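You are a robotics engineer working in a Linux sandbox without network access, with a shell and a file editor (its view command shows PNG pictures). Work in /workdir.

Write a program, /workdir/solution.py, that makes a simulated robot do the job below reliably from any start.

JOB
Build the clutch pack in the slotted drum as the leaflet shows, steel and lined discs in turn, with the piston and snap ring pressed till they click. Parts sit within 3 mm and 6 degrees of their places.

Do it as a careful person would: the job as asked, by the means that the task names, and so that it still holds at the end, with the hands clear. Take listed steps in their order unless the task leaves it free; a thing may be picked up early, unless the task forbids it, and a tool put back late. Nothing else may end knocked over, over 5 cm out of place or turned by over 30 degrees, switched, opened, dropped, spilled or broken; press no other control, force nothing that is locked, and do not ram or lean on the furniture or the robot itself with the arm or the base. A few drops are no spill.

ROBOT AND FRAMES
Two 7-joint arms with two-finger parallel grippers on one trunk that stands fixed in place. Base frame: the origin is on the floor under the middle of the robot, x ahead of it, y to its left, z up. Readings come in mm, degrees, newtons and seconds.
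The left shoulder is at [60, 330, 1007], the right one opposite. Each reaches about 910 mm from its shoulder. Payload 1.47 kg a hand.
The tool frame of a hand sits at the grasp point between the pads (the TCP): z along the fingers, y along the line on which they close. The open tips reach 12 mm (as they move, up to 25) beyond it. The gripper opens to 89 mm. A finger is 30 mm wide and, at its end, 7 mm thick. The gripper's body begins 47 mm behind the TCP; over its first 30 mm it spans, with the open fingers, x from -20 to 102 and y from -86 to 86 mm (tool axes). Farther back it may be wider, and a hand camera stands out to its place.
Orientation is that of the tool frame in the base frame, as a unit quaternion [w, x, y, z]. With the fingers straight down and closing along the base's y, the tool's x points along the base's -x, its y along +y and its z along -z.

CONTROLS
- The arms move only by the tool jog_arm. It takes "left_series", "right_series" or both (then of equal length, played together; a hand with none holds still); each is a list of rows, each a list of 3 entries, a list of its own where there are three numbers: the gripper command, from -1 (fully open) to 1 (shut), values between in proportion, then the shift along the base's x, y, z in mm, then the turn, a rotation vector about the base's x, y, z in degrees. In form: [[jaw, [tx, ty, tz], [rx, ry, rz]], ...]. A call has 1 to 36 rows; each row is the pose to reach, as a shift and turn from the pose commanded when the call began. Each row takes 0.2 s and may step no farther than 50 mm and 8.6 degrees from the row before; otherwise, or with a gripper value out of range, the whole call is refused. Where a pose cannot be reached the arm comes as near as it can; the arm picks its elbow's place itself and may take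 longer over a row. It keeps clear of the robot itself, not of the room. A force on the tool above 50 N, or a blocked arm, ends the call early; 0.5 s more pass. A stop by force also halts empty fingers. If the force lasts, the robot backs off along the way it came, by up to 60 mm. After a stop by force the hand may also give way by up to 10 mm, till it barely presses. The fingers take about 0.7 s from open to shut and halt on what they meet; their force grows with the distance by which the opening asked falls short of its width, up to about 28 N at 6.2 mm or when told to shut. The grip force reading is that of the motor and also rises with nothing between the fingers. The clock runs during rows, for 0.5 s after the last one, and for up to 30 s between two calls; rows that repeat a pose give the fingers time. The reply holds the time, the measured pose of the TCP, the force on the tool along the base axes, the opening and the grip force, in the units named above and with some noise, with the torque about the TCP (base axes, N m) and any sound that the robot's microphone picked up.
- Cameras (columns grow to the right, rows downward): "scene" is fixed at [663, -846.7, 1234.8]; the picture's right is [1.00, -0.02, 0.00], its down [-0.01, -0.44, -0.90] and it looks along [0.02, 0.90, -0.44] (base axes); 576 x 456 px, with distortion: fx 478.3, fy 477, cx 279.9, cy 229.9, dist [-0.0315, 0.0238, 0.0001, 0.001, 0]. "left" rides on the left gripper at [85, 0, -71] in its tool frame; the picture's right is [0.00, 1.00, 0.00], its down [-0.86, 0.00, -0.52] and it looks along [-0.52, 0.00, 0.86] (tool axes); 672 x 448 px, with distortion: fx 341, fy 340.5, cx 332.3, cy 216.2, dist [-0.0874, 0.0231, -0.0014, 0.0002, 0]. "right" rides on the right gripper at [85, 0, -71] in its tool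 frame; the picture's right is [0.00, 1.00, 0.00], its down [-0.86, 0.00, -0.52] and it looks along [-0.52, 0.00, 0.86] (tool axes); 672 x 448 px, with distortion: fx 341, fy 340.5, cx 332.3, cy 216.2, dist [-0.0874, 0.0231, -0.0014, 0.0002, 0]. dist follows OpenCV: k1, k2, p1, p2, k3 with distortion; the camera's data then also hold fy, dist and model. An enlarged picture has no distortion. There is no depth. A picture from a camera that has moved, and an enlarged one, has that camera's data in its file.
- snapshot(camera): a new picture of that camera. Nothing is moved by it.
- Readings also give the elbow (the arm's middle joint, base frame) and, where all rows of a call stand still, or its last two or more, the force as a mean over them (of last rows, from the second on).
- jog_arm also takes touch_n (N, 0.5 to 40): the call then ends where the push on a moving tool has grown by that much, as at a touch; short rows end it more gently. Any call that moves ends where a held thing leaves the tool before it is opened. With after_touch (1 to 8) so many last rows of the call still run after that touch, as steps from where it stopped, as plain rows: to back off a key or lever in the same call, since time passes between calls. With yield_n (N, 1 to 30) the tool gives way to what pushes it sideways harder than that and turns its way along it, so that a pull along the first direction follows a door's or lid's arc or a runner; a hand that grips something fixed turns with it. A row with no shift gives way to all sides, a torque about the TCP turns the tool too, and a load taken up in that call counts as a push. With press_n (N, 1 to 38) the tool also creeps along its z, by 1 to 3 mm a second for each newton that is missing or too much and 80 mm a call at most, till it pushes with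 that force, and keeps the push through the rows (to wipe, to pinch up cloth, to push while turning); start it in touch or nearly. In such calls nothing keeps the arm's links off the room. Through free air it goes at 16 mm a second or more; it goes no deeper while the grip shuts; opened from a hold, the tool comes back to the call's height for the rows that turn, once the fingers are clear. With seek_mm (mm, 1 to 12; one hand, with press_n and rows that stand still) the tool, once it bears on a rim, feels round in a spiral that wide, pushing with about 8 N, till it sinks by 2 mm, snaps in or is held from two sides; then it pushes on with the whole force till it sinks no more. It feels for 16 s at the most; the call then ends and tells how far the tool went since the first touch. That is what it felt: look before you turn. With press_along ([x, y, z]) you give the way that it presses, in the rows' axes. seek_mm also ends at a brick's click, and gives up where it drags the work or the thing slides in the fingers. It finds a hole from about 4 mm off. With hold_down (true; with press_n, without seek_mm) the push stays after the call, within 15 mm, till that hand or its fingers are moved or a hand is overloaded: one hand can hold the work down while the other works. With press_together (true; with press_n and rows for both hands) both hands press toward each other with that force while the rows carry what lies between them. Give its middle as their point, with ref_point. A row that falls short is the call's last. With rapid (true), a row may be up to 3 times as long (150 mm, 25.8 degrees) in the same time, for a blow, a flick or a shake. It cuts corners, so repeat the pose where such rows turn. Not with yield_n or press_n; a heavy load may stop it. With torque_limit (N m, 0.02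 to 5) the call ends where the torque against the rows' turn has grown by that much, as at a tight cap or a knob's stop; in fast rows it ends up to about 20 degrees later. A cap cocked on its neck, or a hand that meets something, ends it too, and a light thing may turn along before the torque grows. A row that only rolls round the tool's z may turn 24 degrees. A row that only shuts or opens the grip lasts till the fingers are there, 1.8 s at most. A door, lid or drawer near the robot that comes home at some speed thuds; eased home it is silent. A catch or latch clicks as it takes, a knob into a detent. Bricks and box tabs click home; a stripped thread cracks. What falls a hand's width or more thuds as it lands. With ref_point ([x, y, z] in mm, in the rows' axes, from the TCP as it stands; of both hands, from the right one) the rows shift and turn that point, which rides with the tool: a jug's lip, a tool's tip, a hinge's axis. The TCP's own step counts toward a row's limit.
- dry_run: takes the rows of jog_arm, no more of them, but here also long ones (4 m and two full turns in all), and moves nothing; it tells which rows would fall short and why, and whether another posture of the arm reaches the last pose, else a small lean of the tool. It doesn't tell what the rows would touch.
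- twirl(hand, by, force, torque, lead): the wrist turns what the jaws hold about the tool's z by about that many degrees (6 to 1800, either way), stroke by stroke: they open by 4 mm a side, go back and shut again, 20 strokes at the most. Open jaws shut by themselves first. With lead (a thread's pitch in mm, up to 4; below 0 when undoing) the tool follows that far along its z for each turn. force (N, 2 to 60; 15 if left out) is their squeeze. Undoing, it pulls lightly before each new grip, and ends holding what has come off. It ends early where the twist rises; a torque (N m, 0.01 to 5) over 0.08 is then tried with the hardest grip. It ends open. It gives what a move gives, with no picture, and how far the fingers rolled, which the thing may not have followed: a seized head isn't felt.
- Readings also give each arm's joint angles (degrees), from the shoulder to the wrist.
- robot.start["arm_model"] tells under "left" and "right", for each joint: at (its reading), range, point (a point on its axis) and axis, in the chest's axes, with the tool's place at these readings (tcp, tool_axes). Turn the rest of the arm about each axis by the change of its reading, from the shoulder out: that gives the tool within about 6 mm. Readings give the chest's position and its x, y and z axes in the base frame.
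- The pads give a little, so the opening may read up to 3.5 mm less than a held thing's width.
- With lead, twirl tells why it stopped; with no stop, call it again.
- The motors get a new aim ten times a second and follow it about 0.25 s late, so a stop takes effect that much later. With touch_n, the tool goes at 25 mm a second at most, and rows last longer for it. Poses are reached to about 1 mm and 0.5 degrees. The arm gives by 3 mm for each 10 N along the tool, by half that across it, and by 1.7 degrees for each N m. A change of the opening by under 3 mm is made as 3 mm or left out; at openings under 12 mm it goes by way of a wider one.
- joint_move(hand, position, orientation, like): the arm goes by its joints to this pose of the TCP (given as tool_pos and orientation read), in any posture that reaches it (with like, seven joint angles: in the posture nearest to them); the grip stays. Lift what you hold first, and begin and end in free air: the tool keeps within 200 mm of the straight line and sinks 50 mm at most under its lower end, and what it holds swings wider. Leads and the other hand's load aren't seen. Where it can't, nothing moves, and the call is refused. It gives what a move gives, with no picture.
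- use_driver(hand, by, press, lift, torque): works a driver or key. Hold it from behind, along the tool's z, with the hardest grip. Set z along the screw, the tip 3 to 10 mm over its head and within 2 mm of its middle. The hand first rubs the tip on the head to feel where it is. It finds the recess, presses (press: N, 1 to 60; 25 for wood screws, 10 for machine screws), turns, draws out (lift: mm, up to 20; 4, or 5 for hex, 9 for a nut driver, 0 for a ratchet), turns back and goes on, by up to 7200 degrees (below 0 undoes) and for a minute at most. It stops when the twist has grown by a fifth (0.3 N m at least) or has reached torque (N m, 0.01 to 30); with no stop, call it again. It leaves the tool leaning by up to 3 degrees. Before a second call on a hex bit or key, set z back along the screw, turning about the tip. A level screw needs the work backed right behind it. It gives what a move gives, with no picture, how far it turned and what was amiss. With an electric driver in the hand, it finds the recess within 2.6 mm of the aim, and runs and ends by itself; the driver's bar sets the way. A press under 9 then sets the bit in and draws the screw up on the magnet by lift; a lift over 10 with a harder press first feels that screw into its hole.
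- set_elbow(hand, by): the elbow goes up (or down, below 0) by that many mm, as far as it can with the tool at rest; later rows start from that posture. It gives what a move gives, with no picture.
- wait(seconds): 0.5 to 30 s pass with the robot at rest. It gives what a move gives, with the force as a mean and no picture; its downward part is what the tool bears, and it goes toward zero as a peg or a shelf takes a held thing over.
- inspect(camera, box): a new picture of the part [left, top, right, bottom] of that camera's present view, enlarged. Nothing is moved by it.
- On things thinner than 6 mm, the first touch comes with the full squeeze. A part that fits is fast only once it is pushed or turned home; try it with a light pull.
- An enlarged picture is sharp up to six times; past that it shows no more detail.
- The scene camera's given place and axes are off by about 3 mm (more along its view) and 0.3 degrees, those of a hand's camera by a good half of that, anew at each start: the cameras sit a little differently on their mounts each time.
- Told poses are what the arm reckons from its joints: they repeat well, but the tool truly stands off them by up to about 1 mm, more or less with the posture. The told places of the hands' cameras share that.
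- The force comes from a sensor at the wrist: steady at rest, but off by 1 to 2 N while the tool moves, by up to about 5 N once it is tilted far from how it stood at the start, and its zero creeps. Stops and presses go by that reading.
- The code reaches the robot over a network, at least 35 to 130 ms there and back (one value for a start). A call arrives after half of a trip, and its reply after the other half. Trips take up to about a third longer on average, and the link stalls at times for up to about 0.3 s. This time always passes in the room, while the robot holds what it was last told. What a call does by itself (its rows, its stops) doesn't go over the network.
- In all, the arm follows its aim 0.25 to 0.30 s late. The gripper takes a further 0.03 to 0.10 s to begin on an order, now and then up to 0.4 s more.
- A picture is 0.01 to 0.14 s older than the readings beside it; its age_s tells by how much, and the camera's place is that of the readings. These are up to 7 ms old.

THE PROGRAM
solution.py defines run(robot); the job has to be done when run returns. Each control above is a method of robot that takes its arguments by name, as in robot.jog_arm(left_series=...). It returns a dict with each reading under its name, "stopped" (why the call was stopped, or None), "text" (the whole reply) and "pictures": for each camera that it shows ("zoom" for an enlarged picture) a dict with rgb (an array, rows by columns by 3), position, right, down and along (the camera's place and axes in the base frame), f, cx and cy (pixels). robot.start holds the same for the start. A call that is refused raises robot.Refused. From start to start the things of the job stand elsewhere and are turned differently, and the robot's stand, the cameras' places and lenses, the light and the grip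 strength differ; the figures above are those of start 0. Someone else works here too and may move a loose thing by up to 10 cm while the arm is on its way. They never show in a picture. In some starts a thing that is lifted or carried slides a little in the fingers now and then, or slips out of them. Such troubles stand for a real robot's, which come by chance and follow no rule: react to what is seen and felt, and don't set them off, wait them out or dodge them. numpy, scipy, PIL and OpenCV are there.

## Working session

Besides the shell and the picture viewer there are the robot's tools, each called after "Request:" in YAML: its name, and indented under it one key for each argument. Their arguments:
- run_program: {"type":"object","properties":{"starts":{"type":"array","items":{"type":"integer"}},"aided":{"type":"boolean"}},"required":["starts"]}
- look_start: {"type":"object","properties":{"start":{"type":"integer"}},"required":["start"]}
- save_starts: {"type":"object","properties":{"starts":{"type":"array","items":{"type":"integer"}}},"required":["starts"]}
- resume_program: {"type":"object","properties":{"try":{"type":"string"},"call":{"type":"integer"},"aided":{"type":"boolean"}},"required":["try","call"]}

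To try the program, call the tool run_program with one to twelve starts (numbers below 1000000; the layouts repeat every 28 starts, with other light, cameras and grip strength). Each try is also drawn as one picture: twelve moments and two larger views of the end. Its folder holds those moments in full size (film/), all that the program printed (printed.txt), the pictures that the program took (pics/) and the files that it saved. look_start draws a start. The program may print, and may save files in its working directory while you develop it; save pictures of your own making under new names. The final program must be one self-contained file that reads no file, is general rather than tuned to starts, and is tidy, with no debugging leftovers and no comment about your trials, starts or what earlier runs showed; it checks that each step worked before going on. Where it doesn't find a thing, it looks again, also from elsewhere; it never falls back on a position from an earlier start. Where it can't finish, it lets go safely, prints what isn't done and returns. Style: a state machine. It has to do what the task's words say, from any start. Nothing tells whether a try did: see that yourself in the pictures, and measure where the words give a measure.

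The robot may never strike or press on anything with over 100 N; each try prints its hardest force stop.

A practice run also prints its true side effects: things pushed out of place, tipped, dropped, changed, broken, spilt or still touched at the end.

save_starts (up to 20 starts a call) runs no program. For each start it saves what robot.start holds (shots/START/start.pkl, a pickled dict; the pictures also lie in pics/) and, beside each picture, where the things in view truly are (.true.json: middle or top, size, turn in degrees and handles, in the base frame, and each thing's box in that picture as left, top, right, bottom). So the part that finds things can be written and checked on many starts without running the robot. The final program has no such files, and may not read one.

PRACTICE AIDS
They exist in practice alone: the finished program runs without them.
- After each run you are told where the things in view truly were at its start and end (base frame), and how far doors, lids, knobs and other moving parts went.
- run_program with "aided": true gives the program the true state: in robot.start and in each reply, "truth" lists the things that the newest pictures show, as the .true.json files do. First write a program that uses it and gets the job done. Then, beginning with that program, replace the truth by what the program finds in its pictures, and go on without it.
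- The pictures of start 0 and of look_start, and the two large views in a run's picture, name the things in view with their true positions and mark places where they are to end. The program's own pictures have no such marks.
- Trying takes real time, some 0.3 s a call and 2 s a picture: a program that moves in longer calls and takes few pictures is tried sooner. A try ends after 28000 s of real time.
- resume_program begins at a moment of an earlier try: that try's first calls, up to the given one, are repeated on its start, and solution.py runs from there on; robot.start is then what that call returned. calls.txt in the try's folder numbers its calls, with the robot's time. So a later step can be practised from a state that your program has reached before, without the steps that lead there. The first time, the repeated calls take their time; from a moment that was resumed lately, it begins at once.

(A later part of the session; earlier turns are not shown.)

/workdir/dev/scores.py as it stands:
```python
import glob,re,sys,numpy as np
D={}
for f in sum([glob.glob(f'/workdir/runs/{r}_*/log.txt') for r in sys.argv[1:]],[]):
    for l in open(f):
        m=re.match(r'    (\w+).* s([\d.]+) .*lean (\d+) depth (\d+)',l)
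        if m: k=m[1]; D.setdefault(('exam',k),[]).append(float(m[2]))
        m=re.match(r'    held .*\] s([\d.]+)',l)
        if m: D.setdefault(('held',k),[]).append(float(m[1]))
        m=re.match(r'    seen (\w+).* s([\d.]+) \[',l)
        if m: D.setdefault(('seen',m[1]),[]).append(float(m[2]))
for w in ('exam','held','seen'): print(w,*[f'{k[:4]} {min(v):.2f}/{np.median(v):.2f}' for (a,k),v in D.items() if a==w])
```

Request:
run_program:
  starts: [300,356,215,310,311,312,313,314,315,316,317,318]
  aided: true

```text
start 300: the program ran to its end; ended at 942 s after 693 calls; force stops 0; side effects: none; picture: runs/062_start300/film.png
truly, at the start (base frame, mm): return spring pack middle [590.0, 38.0, 766.0], turned -90.0 degrees; needle thrust race middle [590.0, -42.0, 764.0], turned -90.0 degrees; lugged steel disc middle [620.0, 150.0, 763.0], turned -57.0 degrees; lined disc middle [625.0, -164.0, 763.0], turned -86.0 degrees; lugged steel disc middle [755.0, 138.0, 763.0], turned -81.0 degrees; lined disc middle [751.0, -153.0, 763.0], turned -104.0 degrees; lugged steel disc middle [620.0, 280.0, 763.0], turned -54.0 degrees; lined disc middle [620.0, -280.0, 763.0], turned -84.0 degrees; lugged steel disc middle [755.0, 280.0, 763.0], turned -62.0 degrees; lined disc middle [755.0, -281.0, 763.0], turned -102.0 degrees; thick backing disc middle [639.0, 415.0, 764.0], turned -66.0 degrees; splined hub middle [603.0, -162.0, 781.0], turned 113.0 degrees; apply piston middle [639.0, 203.0, 773.0], turned -6.0 degrees; snap ring middle [621.0, -409.0, 763.0], turned -88.0 degrees
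truly, at the end (base frame, mm): return spring pack middle [744.0, 0.0, 789.0], turned -90.0 degrees; needle thrust race middle [745.0, 0.0, 796.0], turned -28.0 degrees; lugged steel disc middle [744.0, 0.0, 813.0], turned -89.0 degrees; lined disc middle [744.0, 0.0, 815.0], turned -89.0 degrees; lugged steel disc middle [745.0, -1.0, 798.0], turned -90.0 degrees; lined disc middle [744.0, 0.0, 801.0], turned -89.0 degrees; lugged steel disc middle [745.0, -1.0, 808.0], turned -89.0 degrees; lined disc middle [744.0, 0.0, 810.0], turned -59.0 degrees; lugged steel disc middle [745.0, -1.0, 803.0], turned -89.0 degrees; lined disc middle [744.0, 0.0, 805.0], turned -89.0 degrees; thick backing disc middle [745.0, -1.0, 818.0], turned -89.0 degrees; splined hub middle [745.0, 0.0, 814.0], turned 120.0 degrees; apply piston middle [745.0, -1.0, 788.0], turned -26.0 degrees; snap ring middle [745.0, 0.0, 822.0], turned -91.0 degrees
The clutch pack is built.

start 356: the program ran to its end; ended at 1082 s after 751 calls; force stops 0; side effects: none; picture: runs/062_start356/film.png
truly, at the start (base frame, mm): return spring pack middle [590.0, 38.0, 766.0], turned -90.0 degrees; needle thrust race middle [590.0, -42.0, 764.0], turned -90.0 degrees; lugged steel disc middle [620.0, 150.0, 763.0], turned -57.0 degrees; lined disc middle [625.0, -164.0, 763.0], turned -86.0 degrees; lugged steel disc middle [755.0, 138.0, 763.0], turned -81.0 degrees; lined disc middle [751.0, -153.0, 763.0], turned -104.0 degrees; lugged steel disc middle [620.0, 280.0, 763.0], turned -54.0 degrees; lined disc middle [620.0, -280.0, 763.0], turned -84.0 degrees; lugged steel disc middle [755.0, 280.0, 763.0], turned -62.0 degrees; lined disc middle [755.0, -281.0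, 763.0], turned -102.0 degrees; thick backing disc middle [639.0, 415.0, 764.0], turned -66.0 degrees; splined hub middle [603.0, -162.0, 781.0], turned 113.0 degrees; apply piston middle [639.0, 203.0, 773.0], turned -6.0 degrees; snap ring middle [621.0, -409.0, 763.0], turned -88.0 degrees; slotted drum middle [745.0, 0.0, 791.0], turned -90.0 degrees
truly, at the end (base frame, mm): return spring pack middle [745.0, 0.0, 789.0], turned -89.0 degrees; needle thrust race middle [745.0, 0.0, 796.0], turned -120.0 degrees; lugged steel disc middle [745.0, 0.0, 803.0], turned -28.0 degrees; lined disc middle [744.0, 0.0, 815.0], turned -89.0 degrees; lugged steel disc middle [745.0, -1.0, 798.0], turned -89.0 degrees; lined disc middle [745.0, 0.0, 801.0], turned -89.0 degrees; lugged steel disc middle [745.0, 0.0, 813.0], turned -88.0 degrees; lined disc middle [744.0, 0.0, 810.0], turned -59.0 degrees; lugged steel disc middle [745.0, 0.0, 808.0], turned -88.0 degrees; lined disc middle [745.0, 0.0, 805.0], turned -89.0 degrees; thick backing disc middle [745.0, 0.0, 818.0], turned -148.0 degrees; splined hub middle [745.0, 0.0, 814.0], turned 121.0 degrees; apply piston middle [745.0, 0.0, 788.0], turned -15.0 degrees; snap ring middle [745.0, 0.0, 822.0], turned -90.0 degrees
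The clutch pack is built.

start 215: the program ran to its end; ended at 1263 s after 831 calls; force stops 0; side effects: none; picture: runs/062_start215/film.png
truly, at the start (base frame, mm): return spring pack middle [590.0, -12.0, 766.0], turned -90.0 degrees; needle thrust race middle [590.0, -92.0, 764.0], turned -90.0 degrees; lugged steel disc middle [620.0, 100.0, 763.0], turned -57.0 degrees; lined disc middle [620.0, -200.0, 763.0], turned -87.0 degrees; lugged steel disc middle [754.0, 81.0, 763.0], turned -67.0 degrees; lined disc middle [751.0, -209.0, 763.0], turned -90.0 degrees; lugged steel disc middle [620.0, 230.0, 763.0], turned -54.0 degrees; lined disc middle [627.0, -314.0, 764.0], turned -90.0 degrees; lugged steel disc middle [755.0, 230.0, 763.0], turned -62.0 degrees; lined disc middle [761.0, -368.0, 762.0], turned -88.0 degrees; thick backing disc middle [607.0, 371.0, 764.0], turned -51.0 degrees; splined hub middle [561.0, -336.0, 774.0], turned 149.0 degrees; apply piston middle [747.0, 314.0, 772.0], turned -81.0 degrees; snap ring middle [615.0, -441.0, 762.0], turned -83.0 degrees; slotted drum middle [745.0, -50.0, 791.0], turned -90.0 degrees
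truly, at the end (base frame, mm): return spring pack middle [746.0, -50.0, 789.0], turned -87.0 degrees; needle thrust race middle [745.0, -51.0, 796.0], turned -147.0 degrees; lugged steel disc middle [745.0, -51.0, 803.0], turned -88.0 degrees; lined disc middle [745.0, -51.0, 805.0], turned -89.0 degrees; lugged steel disc middle [745.0, -50.0, 798.0], turned -88.0 degrees; lined disc middle [745.0, -51.0, 801.0], turned -89.0 degrees; lugged steel disc middle [745.0, -51.0, 813.0], turned -88.0 degrees; lined disc middle [745.0, -51.0, 815.0], turned -89.0 degrees; lugged steel disc middle [745.0, -51.0, 808.0], turned -88.0 degrees; lined disc middle [745.0, -51.0, 810.0], turned -59.0 degrees; thick backing disc middle [745.0, -51.0, 818.0], turned -88.0 degrees; splined hub middle [745.0, -51.0, 814.0], turned -179.0 degrees; apply piston middle [745.0, -50.0, 788.0], turned -109.0 degrees; snap ring middle [745.0, -50.0, 822.0], turned -88.0 degrees
The clutch pack is built.

start 310: the program ran to its end; ended at 959 s after 700 calls; force stops 0; side effects: none; picture: runs/062_start310/film.png
truly, at the start (base frame, mm): return spring pack middle [585.0, -20.0, 766.0], turned -93.0 degrees; needle thrust race middle [590.0, -92.0, 764.0], turned -90.0 degrees; lugged steel disc middle [620.0, 100.0, 763.0], turned -57.0 degrees; lined disc middle [617.0, -204.0, 763.0], turned -87.0 degrees; lugged steel disc middle [769.0, 87.0, 763.0], turned -64.0 degrees; lined disc middle [759.0, -211.0, 763.0], turned -96.0 degrees; lugged steel disc middle [620.0, 230.0, 763.0], turned -54.0 degrees; lined disc middle [619.0, -339.0, 763.0], turned -87.0 degrees; lugged steel disc middle [755.0, 230.0, 763.0], turned -62.0 degrees; lined disc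 middle [756.0, -329.0, 763.0], turned -92.0 degrees; thick backing disc middle [619.0, 374.0, 764.0], turned -73.0 degrees; splined hub middle [646.0, -438.0, 781.0], turned 179.0 degrees; apply piston middle [733.0, 304.0, 772.0], turned -41.0 degrees; snap ring middle [620.0, -460.0, 763.0], turned -90.0 degrees; slotted drum middle [745.0, -50.0, 791.0], turned -90.0 degrees
truly, at the end (base frame, mm): return spring pack middle [744.0, -50.0, 789.0], turned -89.0 degrees; needle thrust race middle [745.0, -50.0, 796.0], turned -154.0 degrees; lugged steel disc middle [745.0, -50.0, 803.0], turned -91.0 degrees; lined disc middle [745.0, -50.0, 805.0], turned -62.0 degrees; lugged steel disc middle [745.0, -50.0, 798.0], turned -90.0 degrees; lined disc middle [745.0, -50.0, 801.0], turned -92.0 degrees; lugged steel disc middle [745.0, -50.0, 813.0], turned -91.0 degrees; lined disc middle [745.0, -50.0, 815.0], turned -62.0 degrees; lugged steel disc middle [745.0, -50.0, 808.0], turned -91.0 degrees; lined disc middle [745.0, -50.0, 810.0], turned -92.0 degrees; thick backing disc middle [744.0, -51.0, 818.0], turned -90.0 degrees; splined hub middle [745.0, -50.0, 814.0], turned -152.0 degrees; apply piston middle [745.0, -50.0, 788.0], turned -71.0 degrees; snap ring middle [745.0, -50.0, 822.0], turned -92.0 degrees
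The clutch pack is built.

start 311: the program ran to its end; ended at 922 s after 660 calls; force stops 0; side effects: none; picture: runs/062_start311/film.png
truly, at the start (base frame, mm): return spring pack middle [583.0, -12.0, 766.0], turned -91.0 degrees; needle thrust race middle [590.0, -92.0, 764.0], turned -90.0 degrees; lugged steel disc middle [620.0, 100.0, 763.0], turned -57.0 degrees; lined disc middle [620.0, -191.0, 763.0], turned -89.0 degrees; lugged steel disc middle [756.0, 86.0, 763.0], turned -64.0 degrees; lined disc middle [751.0, -217.0, 763.0], turned -95.0 degrees; lugged steel disc middle [620.0, 230.0, 763.0], turned -54.0 degrees; lined disc middle [620.0, -330.0, 763.0], turned -84.0 degrees; lugged steel disc middle [755.0, 230.0, 763.0], turned -62.0 degrees; lined disc middle [755.0, -330.0, 763.0], turned -92.0 degrees; thick backing disc middle [619.0, 360.0, 764.0], turned -60.0 degrees; splined hub middle [691.0, -425.0, 770.0], turned -113.0 degrees; apply piston middle [708.0, 385.0, 769.0], turned 135.0 degrees; snap ring middle [617.0, -444.0, 763.0], turned -89.0 degrees
truly, at the end (base frame, mm): return spring pack middle [745.0, -50.0, 789.0], turned -87.0 degrees; needle thrust race middle [746.0, -50.0, 796.0], turned -147.0 degrees; lugged steel disc middle [745.0, -50.0, 803.0], turned -87.0 degrees; lined disc middle [745.0, -49.0, 805.0], turned -86.0 degrees; lugged steel disc middle [745.0, -50.0, 798.0], turned -87.0 degrees; lined disc middle [745.0, -49.0, 801.0], turned -86.0 degrees; lugged steel disc middle [745.0, -50.0, 813.0], turned -87.0 degrees; lined disc middle [745.0, -49.0, 815.0], turned -56.0 degrees; lugged steel disc middle [745.0, -50.0, 808.0], turned -87.0 degrees; lined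 disc middle [745.0, -49.0, 810.0], turned -86.0 degrees; thick backing disc middle [745.0, -50.0, 818.0], turned -87.0 degrees; splined hub middle [745.0, -50.0, 814.0], turned -86.0 degrees; apply piston middle [745.0, -50.0, 788.0], turned 98.0 degrees; snap ring middle [745.0, -49.0, 822.0], turned -89.0 degrees
The clutch pack is built.

start 312: the program ran to its end; ended at 998 s after 696 calls; force stops 0; side effects: none; picture: runs/062_start312/film.png
truly, at the start (base frame, mm): return spring pack middle [590.0, -12.0, 766.0], turned -90.0 degrees; needle thrust race middle [590.0, -92.0, 764.0], turned -90.0 degrees; lugged steel disc middle [620.0, 100.0, 763.0], turned -57.0 degrees; lined disc middle [620.0, -200.0, 763.0], turned -87.0 degrees; lugged steel disc middle [777.0, 81.0, 761.0], turned -62.0 degrees; lined disc middle [753.0, -212.0, 763.0], turned -90.0 degrees; lugged steel disc middle [620.0, 228.0, 763.0], turned -52.0 degrees; lined disc middle [624.0, -346.0, 763.0], turned -83.0 degrees; lugged steel disc middle [772.0, 239.0, 763.0], turned -62.0 degrees; lined disc middle [757.0, -354.0, 763.0], turned -94.0 degrees; thick backing disc middle [633.0, 370.0, 764.0], turned -65.0 degrees; splined hub middle [628.0, -192.0, 781.0], turned -172.0 degrees; apply piston middle [651.0, 255.0, 773.0], turned 13.0 degrees; snap ring middle [612.0, -459.0, 763.0], turned -89.0 degrees
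truly, at the end (base frame, mm): return spring pack middle [745.0, -50.0, 789.0], turned -91.0 degrees; needle thrust race middle [745.0, -50.0, 796.0], turned -147.0 degrees; lugged steel disc middle [745.0, -50.0, 803.0], turned -88.0 degrees; lined disc middle [746.0, -50.0, 815.0], turned -89.0 degrees; lugged steel disc middle [745.0, -51.0, 798.0], turned -28.0 degrees; lined disc middle [745.0, -50.0, 801.0], turned -89.0 degrees; lugged steel disc middle [746.0, -50.0, 813.0], turned -88.0 degrees; lined disc middle [745.0, -50.0, 810.0], turned -59.0 degrees; lugged steel disc middle [745.0, -50.0, 808.0], turned -88.0 degrees; lined disc middle [745.0, -50.0, 805.0], turned -89.0 degrees; thick backing disc middle [745.0, -50.0, 818.0], turned -88.0 degrees; splined hub middle [745.0, -50.0, 814.0], turned -149.0 degrees; apply piston middle [745.0, -50.0, 788.0], turned -5.0 degrees; snap ring middle [745.0, -50.0, 822.0], turned -89.0 degrees
The clutch pack is built.

start 313: the program ran to its end; ended at 1048 s after 733 calls; force stops 0; side effects: none; picture: runs/062_start313/film.png
truly, at the start (base frame, mm): return spring pack middle [590.0, 36.0, 766.0], turned -94.0 degrees; needle thrust race middle [590.0, -42.0, 764.0], turned -90.0 degrees; lugged steel disc middle [620.0, 150.0, 763.0], turned -57.0 degrees; lined disc middle [624.0, -160.0, 763.0], turned -92.0 degrees; lugged steel disc middle [773.0, 131.0, 761.0], turned -61.0 degrees; lined disc middle [755.0, -150.0, 763.0], turned -95.0 degrees; lugged steel disc middle [618.0, 279.0, 763.0], turned -53.0 degrees; lined disc middle [619.0, -272.0, 763.0], turned -90.0 degrees; lugged steel disc middle [755.0, 280.0, 763.0], turned -62.0 degrees; lined disc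 middle [750.0, -313.0, 762.0], turned -99.0 degrees; thick backing disc middle [621.0, 426.0, 764.0], turned -60.0 degrees; splined hub middle [625.0, -471.0, 775.0], turned -111.0 degrees; apply piston middle [630.0, 271.0, 773.0], turned -159.0 degrees; snap ring middle [622.0, -423.0, 773.0], turned -90.0 degrees; slotted drum middle [745.0, 0.0, 791.0], turned -90.0 degrees
truly, at the end (base frame, mm): return spring pack middle [744.0, -1.0, 789.0], turned -93.0 degrees; needle thrust race middle [745.0, 0.0, 796.0], turned -147.0 degrees; lugged steel disc middle [744.0, 0.0, 803.0], turned -91.0 degrees; lined disc middle [744.0, 0.0, 805.0], turned -91.0 degrees; lugged steel disc middle [744.0, -1.0, 798.0], turned -31.0 degrees; lined disc middle [744.0, 0.0, 801.0], turned -91.0 degrees; lugged steel disc middle [744.0, 0.0, 813.0], turned -91.0 degrees; lined disc middle [744.0, 0.0, 810.0], turned -91.0 degrees; lugged steel disc middle [744.0, 0.0, 808.0], turned -91.0 degrees; lined disc middle [744.0, 0.0, 815.0], turned -91.0 degrees; thick backing disc middle [744.0, 0.0, 818.0], turned -91.0 degrees; splined hub middle [744.0, 0.0, 814.0], turned -61.0 degrees; apply piston middle [745.0, 0.0, 788.0], turned -178.0 degrees; snap ring middle [745.0, 0.0, 822.0], turned -91.0 degrees
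The clutch pack is built.

start 314: the program ran to its end; ended at 902 s after 656 calls; force stops 0; side effects: none; picture: runs/062_start314/film.png
truly, at the start (base frame, mm): return spring pack middle [590.0, -12.0, 766.0], turned -90.0 degrees; needle thrust race middle [590.0, -92.0, 764.0], turned -90.0 degrees; lugged steel disc middle [619.0, 101.0, 763.0], turned -58.0 degrees; lined disc middle [620.0, -200.0, 763.0], turned -87.0 degrees; lugged steel disc middle [774.0, 86.0, 761.0], turned -68.0 degrees; lined disc middle [755.0, -200.0, 763.0], turned -95.0 degrees; lugged steel disc middle [622.0, 226.0, 763.0], turned -51.0 degrees; lined disc middle [613.0, -338.0, 763.0], turned -86.0 degrees; lugged steel disc middle [755.0, 230.0, 763.0], turned -62.0 degrees; lined disc middle [754.0, -339.0, 763.0], turned -87.0 degrees; thick backing disc middle [628.0, 372.0, 764.0], turned -58.0 degrees; splined hub middle [746.0, -447.0, 778.0], turned -140.0 degrees; apply piston middle [627.0, 277.0, 772.0], turned 148.0 degrees; snap ring middle [619.0, -468.0, 763.0], turned -84.0 degrees; slotted drum middle [745.0, -50.0, 791.0], turned -90.0 degrees
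truly, at the end (base frame, mm): return spring pack middle [746.0, -50.0, 789.0], turned -87.0 degrees; needle thrust race middle [745.0, -51.0, 796.0], turned -148.0 degrees; lugged steel disc middle [745.0, -50.0, 803.0], turned -90.0 degrees; lined disc middle [745.0, -50.0, 805.0], turned -90.0 degrees; lugged steel disc middle [745.0, -50.0, 798.0], turned -30.0 degrees; lined disc middle [745.0, -50.0, 801.0], turned -90.0 degrees; lugged steel disc middle [744.0, -50.0, 813.0], turned -90.0 degrees; lined disc middle [745.0, -51.0, 815.0], turned -60.0 degrees; lugged steel disc middle [745.0, -50.0, 808.0], turned -90.0 degrees; lined disc middle [745.0, -50.0, 810.0], turned -60.0 degrees; thick backing disc middle [745.0, -50.0, 818.0], turned -90.0 degrees; splined hub middle [745.0, -50.0, 814.0], turned -120.0 degrees; apply piston middle [745.0, -50.0, 788.0], turned 137.0 degrees; snap ring middle [745.0, -50.0, 822.0], turned -91.0 degrees
The clutch pack is built.

start 315: the program ran to its end; ended at 972 s after 680 calls; force stops 0; side effects: none; picture: runs/062_start315/film.png
truly, at the start (base frame, mm): return spring pack middle [595.0, -14.0, 766.0], turned -87.0 degrees; needle thrust race middle [590.0, -92.0, 764.0], turned -90.0 degrees; lugged steel disc middle [620.0, 100.0, 763.0], turned -58.0 degrees; lined disc middle [620.0, -200.0, 763.0], turned -87.0 degrees; lugged steel disc middle [755.0, 100.0, 763.0], turned -65.0 degrees; lined disc middle [758.0, -203.0, 763.0], turned -98.0 degrees; lugged steel disc middle [620.0, 230.0, 763.0], turned -54.0 degrees; lined disc middle [625.0, -339.0, 763.0], turned -84.0 degrees; lugged steel disc middle [755.0, 230.0, 763.0], turned -62.0 degrees; lined disc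 middle [755.0, -330.0, 763.0], turned -87.0 degrees; thick backing disc middle [636.0, 380.0, 763.0], turned -63.0 degrees; splined hub middle [691.0, -267.0, 770.0], turned 134.0 degrees; apply piston middle [588.0, 112.0, 773.0], turned 26.0 degrees; snap ring middle [620.0, -454.0, 763.0], turned -97.0 degrees
truly, at the end (base frame, mm): return spring pack middle [745.0, -50.0, 789.0], turned -92.0 degrees; needle thrust race middle [745.0, -51.0, 796.0], turned -151.0 degrees; lugged steel disc middle [745.0, -50.0, 808.0], turned -90.0 degrees; lined disc middle [745.0, -51.0, 805.0], turned -90.0 degrees; lugged steel disc middle [745.0, -51.0, 798.0], turned -91.0 degrees; lined disc middle [745.0, -51.0, 801.0], turned -91.0 degrees; lugged steel disc middle [745.0, -51.0, 813.0], turned -90.0 degrees; lined disc middle [744.0, -50.0, 815.0], turned -60.0 degrees; lugged steel disc middle [745.0, -51.0, 803.0], turned -90.0 degrees; lined disc middle [745.0, -51.0, 810.0], turned -60.0 degrees; thick backing disc middle [745.0, -50.0, 818.0], turned -90.0 degrees; splined hub middle [745.0, -51.0, 814.0], turned 149.0 degrees; apply piston middle [745.0, -50.0, 788.0], turned 16.0 degrees; snap ring middle [745.0, -50.0, 822.0], turned -92.0 degrees
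The clutch pack is built.

start 316: the program ran to its end; ended at 1002 s after 702 calls; force stops 0; side effects: none; picture: runs/062_start316/film.png
truly, at the start (base frame, mm): return spring pack middle [598.0, -128.0, 765.0], turned -91.0 degrees; needle thrust race middle [590.0, -192.0, 764.0], turned -90.0 degrees; lugged steel disc middle [607.0, 4.0, 763.0], turned -52.0 degrees; lined disc middle [620.0, -300.0, 763.0], turned -87.0 degrees; lugged steel disc middle [773.0, -19.0, 761.0], turned -68.0 degrees; lined disc middle [729.0, -319.0, 762.0], turned -95.0 degrees; lugged steel disc middle [620.0, 130.0, 763.0], turned -54.0 degrees; lined disc middle [620.0, -430.0, 763.0], turned -84.0 degrees; lugged steel disc middle [754.0, 130.0, 763.0], turned -62.0 degrees; lined disc middle [757.0, -436.0, 763.0], turned -92.0 degrees; thick backing disc middle [636.0, 275.0, 762.0], turned -65.0 degrees; splined hub middle [710.0, -322.0, 777.0], turned 9.0 degrees; apply piston middle [765.0, 154.0, 773.0], turned 91.0 degrees; snap ring middle [621.0, -557.0, 763.0], turned -92.0 degrees; slotted drum middle [745.0, -150.0, 791.0], turned -90.0 degrees
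truly, at the end (base frame, mm): return spring pack middle [745.0, -149.0, 789.0], turned -93.0 degrees; needle thrust race middle [745.0, -149.0, 796.0], turned -149.0 degrees; lugged steel disc middle [745.0, -150.0, 803.0], turned -30.0 degrees; lined disc middle [745.0, -150.0, 801.0], turned -91.0 degrees; lugged steel disc middle [745.0, -150.0, 798.0], turned -31.0 degrees; lined disc middle [745.0, -150.0, 815.0], turned -2.0 degrees; lugged steel disc middle [745.0, -150.0, 808.0], turned -91.0 degrees; lined disc middle [745.0, -150.0, 810.0], turned -62.0 degrees; lugged steel disc middle [745.0, -150.0, 813.0], turned -89.0 degrees; lined disc middle [745.0, -150.0, 805.0], turned -61.0 degrees; thick backing disc middle [745.0, -150.0, 818.0], turned -90.0 degrees; splined hub middle [745.0, -150.0, 814.0], turned 28.0 degrees; apply piston middle [745.0, -150.0, 788.0], turned 50.0 degrees; snap ring middle [745.0, -149.0, 822.0], turned -91.0 degrees; slotted drum middle [745.0, -150.0, 791.0], turned -90.0 degrees
The clutch pack is built.

start 317: the program ran to its end; ended at 874 s after 650 calls; force stops 0; side effects: none; picture: runs/062_start317/film.png
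truly, at the start (base frame, mm): return spring pack middle [590.0, -21.0, 766.0], turned -90.0 degrees; needle thrust race middle [590.0, -92.0, 764.0], turned -90.0 degrees; lugged steel disc middle [603.0, 101.0, 763.0], turned -57.0 degrees; lined disc middle [620.0, -200.0, 763.0], turned -87.0 degrees; lugged steel disc middle [745.0, 124.0, 762.0], turned -82.0 degrees; lined disc middle [757.0, -210.0, 763.0], turned -101.0 degrees; lugged steel disc middle [620.0, 230.0, 763.0], turned -54.0 degrees; lined disc middle [628.0, -336.0, 763.0], turned -83.0 degrees; lugged steel disc middle [767.0, 273.0, 764.0], turned -61.0 degrees; lined disc middle [747.0, -327.0, 763.0], turned -89.0 degrees; thick backing disc middle [620.0, 360.0, 764.0], turned -60.0 degrees; splined hub middle [760.0, -459.0, 778.0], turned 18.0 degrees; apply piston middle [857.0, 282.0, 762.0], turned -160.0 degrees; snap ring middle [622.0, -458.0, 763.0], turned -93.0 degrees
truly, at the end (base frame, mm): return spring pack middle [746.0, -50.0, 789.0], turned -86.0 degrees; lugged steel disc middle [745.0, -51.0, 803.0], turned -90.0 degrees; lined disc middle [745.0, -51.0, 805.0], turned -90.0 degrees; lugged steel disc middle [744.0, -50.0, 798.0], turned -90.0 degrees; lined disc middle [746.0, -50.0, 801.0], turned -89.0 degrees; lugged steel disc middle [745.0, -50.0, 808.0], turned -90.0 degrees; lined disc middle [745.0, -50.0, 815.0], turned -60.0 degrees; lugged steel disc middle [745.0, -50.0, 813.0], turned -150.0 degrees; lined disc middle [745.0, -51.0, 810.0], turned -60.0 degrees; thick backing disc middle [745.0, -50.0, 818.0], turned -90.0 degrees; splined hub middle [745.0, -51.0, 814.0], turned 60.0 degrees; apply piston middle [745.0, -50.0, 788.0], turned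 171.0 degrees; snap ring middle [745.0, -50.0, 822.0], turned -91.0 degrees
The clutch pack is built.

start 318: the program ran to its end; ended at 962 s after 699 calls; force stops 0; side effects: none; picture: runs/062_start318/film.png
truly, at the start (base frame, mm): return spring pack middle [597.0, -16.0, 766.0], turned -93.0 degrees; needle thrust race middle [588.0, -88.0, 764.0], turned -89.0 degrees; lugged steel disc middle [620.0, 100.0, 763.0], turned -57.0 degrees; lined disc middle [616.0, -215.0, 763.0], turned -91.0 degrees; lugged steel disc middle [768.0, 84.0, 762.0], turned -67.0 degrees; lined disc middle [751.0, -196.0, 763.0], turned -92.0 degrees; lugged steel disc middle [620.0, 230.0, 763.0], turned -54.0 degrees; lined disc middle [617.0, -325.0, 763.0], turned -85.0 degrees; lugged steel disc middle [755.0, 230.0, 763.0], turned -62.0 degrees; lined disc middle [761.0, -332.0, 763.0], turned -101.0 degrees; thick backing disc middle [599.0, 362.0, 764.0], turned -60.0 degrees; splined hub middle [688.0, -343.0, 770.0], turned -36.0 degrees; apply piston middle [786.0, 315.0, 772.0], turned 91.0 degrees; snap ring middle [628.0, -476.0, 762.0], turned -90.0 degrees
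truly, at the end (base frame, mm): return spring pack middle [745.0, -50.0, 789.0], turned -89.0 degrees; needle thrust race middle [745.0, -50.0, 796.0], turned -148.0 degrees; lugged steel disc middle [745.0, -50.0, 803.0], turned -90.0 degrees; lined disc middle [745.0, -50.0, 805.0], turned -90.0 degrees; lugged steel disc middle [746.0, -50.0, 798.0], turned -90.0 degrees; lined disc middle [745.0, -50.0, 801.0], turned -90.0 degrees; lugged steel disc middle [745.0, -50.0, 813.0], turned -90.0 degrees; lined disc middle [745.0, -50.0, 815.0], turned -60.0 degrees; lugged steel disc middle [745.0, -50.0, 808.0], turned -90.0 degrees; lined disc middle [745.0, -51.0, 810.0], turned -90.0 degrees; thick backing disc middle [745.0, -50.0, 818.0], turned -90.0 degrees; splined hub middle [745.0, -50.0, 814.0], turned 0.0 degrees; apply piston middle [745.0, -50.0, 788.0], turned 61.0 degrees; snap ring middle [745.0, -50.0, 822.0], turned -91.0 degrees
The clutch pack is built.
```

```bash
cd /workdir; python3 dev/sum.py 062; python3 dev/scores.py 062; cp -r src /tmp/src_062
```

```text
062_start215 steps 14 NOTHELD:spring12/8#130 recover#132 survey#140 off:spring12/7#166[0,0,-1,0,0,-10] aside:hub NOTHELD:hub12/12#609 recover#611 survey#619 mesh19s[5.5, -3.8] take>choose#710 survey#714 NOTHELD:snap39/4#744 recover#746 survey#755
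062_start300 steps 14 survey#444 aside:hub mesh14s[5.5]
062_start310 steps 14 RELOWER#72 SLID:piston21/12#72[-1,0,0,0,-9,0] put_back#74 aside:piston off:spring12/9#171[-2,0,-2,0,2,-4] off:thrust9/7#206[-2,-1,-2,-5,2,0] SLID:thrust9/7#211[1,0,2,4,0,0] mesh31s[5.5, 5.5, -8.3] SLID:snap24/5#654[-1,0,2,1,1,0]
062_start311 steps 14 off:thrust9/7#169[0,-1,-2,-5,0,0] mesh12s[5.5]
062_start312 steps 14 SLID:thrust9/7#175[-1,0,2,2,0,-1] survey#447 aside:hub mesh18s[5.5, -4.2]
062_start313 steps 14 off:spring15/10#126[0,0,-3,0,2,-4] survey#446 approach>choose#572 survey#576 mesh40s[5.5, 5.5, 7.0, 4.7] check>choose#690 nudge#690 recover#694
062_start314 steps 14 survey#432 mesh0s[] off:snap24/5#607[1,-3,-1,-1,0,-4]
062_start315 steps 14 survey#365 mesh26s[5.5, 5.5] off:snap24/5#628[0,-4,0,-1,0,-6]
062_start316 steps 14 aside:piston survey#450 aside:hub mesh15s[5.5]
062_start317 steps 14 off:thrust9/7#158[2,-1,-2,-5,0,-1] SLID:thrust9/7#163[-1,2,4,4,0,1] put_back#537 aside:hub mesh0s[]
062_start318 steps 14 NOTHELD:backin27/5#530 recover#532 survey#540 mesh0s[]
062_start356 steps 14 off:spring15/10#129[-1,0,-3,-1,0,0] NOTHELD:thrust12/7#166 take>choose#174 survey#309 NOTHELD:steel27/5#335 take>choose#343 aside:hub mesh37s[5.5, 5.5, 5.5]
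exam pist 0.61/0.69 spri 0.61/0.70 thru 0.72/0.79 stee 0.41/0.66 line 0.74/0.84 hub 0.52/0.65 back 0.62/0.75 snap 0.63/0.74
held pist 0.70/0.76 spri 0.63/0.70 thru 0.60/0.69 stee 0.63/0.77 line 0.77/0.89 hub 0.61/0.69 back 0.73/0.78 snap 0.72/0.78
seen pist 0.60/0.72 spri 0.62/0.71 thru 0.61/0.69 stee 0.71/0.78 line 0.66/0.83 back 0.66/0.73 hub 0.59/0.70 snap 0.72/0.82
```

```bash
cd /workdir; sh() { awk -v a="$2" -v b="$3" 'match($0,/^#[0-9]+/){n=substr($0,2,RLENGTH-1)+0} n>=a&&n<=b' runs/$1/log.txt | grep -v "cast\|cpu\|stee\[\|line\[\|hub\[\|snap\[" | cut -c1-210; }; echo 318; sh 062_start318 515 536; echo 356; sh 062_start356 158 178;  sh 062_start356 305 346; grep -h "seen thru" runs/062_start317/log.txt
```

```text
318
#517 t=697 step_done
PRINT Step 11: the lined disc is in.
#517 t=697 choose
#517 t=697 examine
    backin [600.1 361.5 766. ] t0.4 y0.4 s0.74 TRUE [599.0, 362.0, 764.0] t0 y-60 err [ 1.1 -0.5 -0. ] l lean 27 depth 5 w47 cost 2.9 dir 41
#522 t=707 approach
   #524 l touch_n 600.2 361.8 820.9 F -0.1 -0.2 0.3 w 40.8 g 0.1 
    close back [ 0.3 -0.  -0.1] 0.0  [ 1.5 -0.5 -0.1]
#525 t=715 take
   #528 l 600.4 362.3 788.9 F -0.3 -0.3 -0.3 w 54.4 g 0.0 
    held [-0.9 -2.4 -0.7] [-0.7 -0.8 -0.2] s0.76 tilt 1.1 yaw 0.4 TRUE [599.0, 360.0, 791.0] t1 y-60 err [ 1.3 -0.2  0.3]
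#530 t=721 carry
    NOT HELD TRUE [605.0, 347.0, 764.0] t0 y-57 err [ 141.  -396.7   79.3]
#532 t=728 recover
#533 t=730 check
   #534 l 695.9 -21.9 883.1 F -0.1 -0.5 0.0 w 88.8 g 0.0 
    drum [745.4 -50.3 827.3] y-89.9 moved [ 0.1 -0.1 -0. ] s0.76 n697 TRUE [745.0, -50.0, 791.0] t0 y-90 e
    seen None None TRUE [605.0, 347.0, 764.0] t0 y-57 err [ 140.4 -397.3   54.5]
356
#159 t=253 step_done
PRINT Step 2: the spring pack is in.
#159 t=253 choose
#159 t=253 examine
    thrust [589.9 -41.6 767.5] t0.8 y15.0 s0.79 TRUE [590.0, -42.0, 764.0] t0 y-90 err [-0.1  0.4  1.5] l lean 12 depth 7 w34 cost 5.8 dir -85
#163 t=258 approach
   #165 l touch_n 589.1 -36.9 819.8 F -0.2 0.2 -0.5 w 42.0 g 0.1 
    close thru [0.4 0.1 0.1] -0.2  [0.3 0.6 1.6]
#166 t=266 take
   #169 l 590.8 -35.9 791.9 F -0.1 0.0 0.1 w 0.0 g 21.7 {'stopped': 'in row 1 (left hand): the held thing left the tool; the commanded pose is now the measured one'}
    NOT HELD TRUE [592.0, -45.0, 764.0] t0 y-81 err [-1.8  3.5 29.5]
   #172 l touch_n 590.6 -36.7 792.3 F -0.8 0.4 0.4 w 0.0 g 21.9 {'stopped': 'touch'}
   #173 l 590.6 -36.7 792.2 F -0.3 0.0 -0.7 w 42.0 g 0.0 
#174 t=278 choose
#174 t=278 examine
    thrust [590.  -45.3 767.5] t0.7 y24.4 s0.78 TRUE [590.0, -46.0, 764.0] t0 y-81 err [-0.   0.7  1.5] r lean 15 depth 6 w34 cost 6.2 dir 74
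#305 t=443 step_done
PRINT Step 5: the lined disc is in.
#305 t=443 choose
#305 t=443 examine
    steel  [ 883.7 -152.6  766. ] t12.1 y23.9 s0.41 TRUE [745.0, -1.0, 798.0] t0 y-90 err [ 138.7 -151.3  -33.1] r lean 36 depth 5 w48 cost 2.8 dir 5
#309 t=448 survey
#328 t=478 choose
#328 t=478 examine
    steel  [619.8 149.7 766. ] t0.8 y3.0 s0.68 TRUE [620.0, 150.0, 763.0] t0 y-57 err [-0.2 -0.3  1.8] l lean 27 depth 5 w47 cost 2.7 dir -7
#332 t=506 approach
   #334 l touch_n 618.5 150.1 820.4 F -0.3 0.7 0.2 w 40.8 g 0.1 
    close stee [ 0.3  0.  -0.1] 0.0  [ 0.1 -0.2  1.8]
#335 t=515 take
   #337 l touch_n 619.5 149.9 789.1 F -0.5 0.6 -0.5 w 40.8 g 0.1 
   #338 l 619.5 149.9 788.9 F -0.4 0.3 -0.3 w 54.4 g 0.0 
    NOT HELD TRUE [619.0, 152.0, 763.0] t0 y-57 err [ 0.9 -2.2 29.6]
   #341 l touch_n 619.5 149.7 790.3 F -0.5 0.3 1.1 w 54.8 g 0.7 
   #342 l 619.4 148.8 791.5 F -0.5 -0.4 2.6 w 41.6 g 0.3 
#343 t=526 choose
#343 t=526 examine
    steel  [620.5 156.6 766. ] t0.6 y2.7 s0.69 TRUE [620.0, 157.0, 763.0] t0 y-57 err [ 0.5 -0.4  1.8] l lean 27 depth 5 w47 cost 2.8 dir -27
    seen thrust [745.2 -50.4 797.9] t2.1 y-72.6 s0.69 [-0.2 -0.  -0.4] TRUE [745.0, -50.0, 796.0] t0 y-148 err [ 0.1 -0.4 -0.1]
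```

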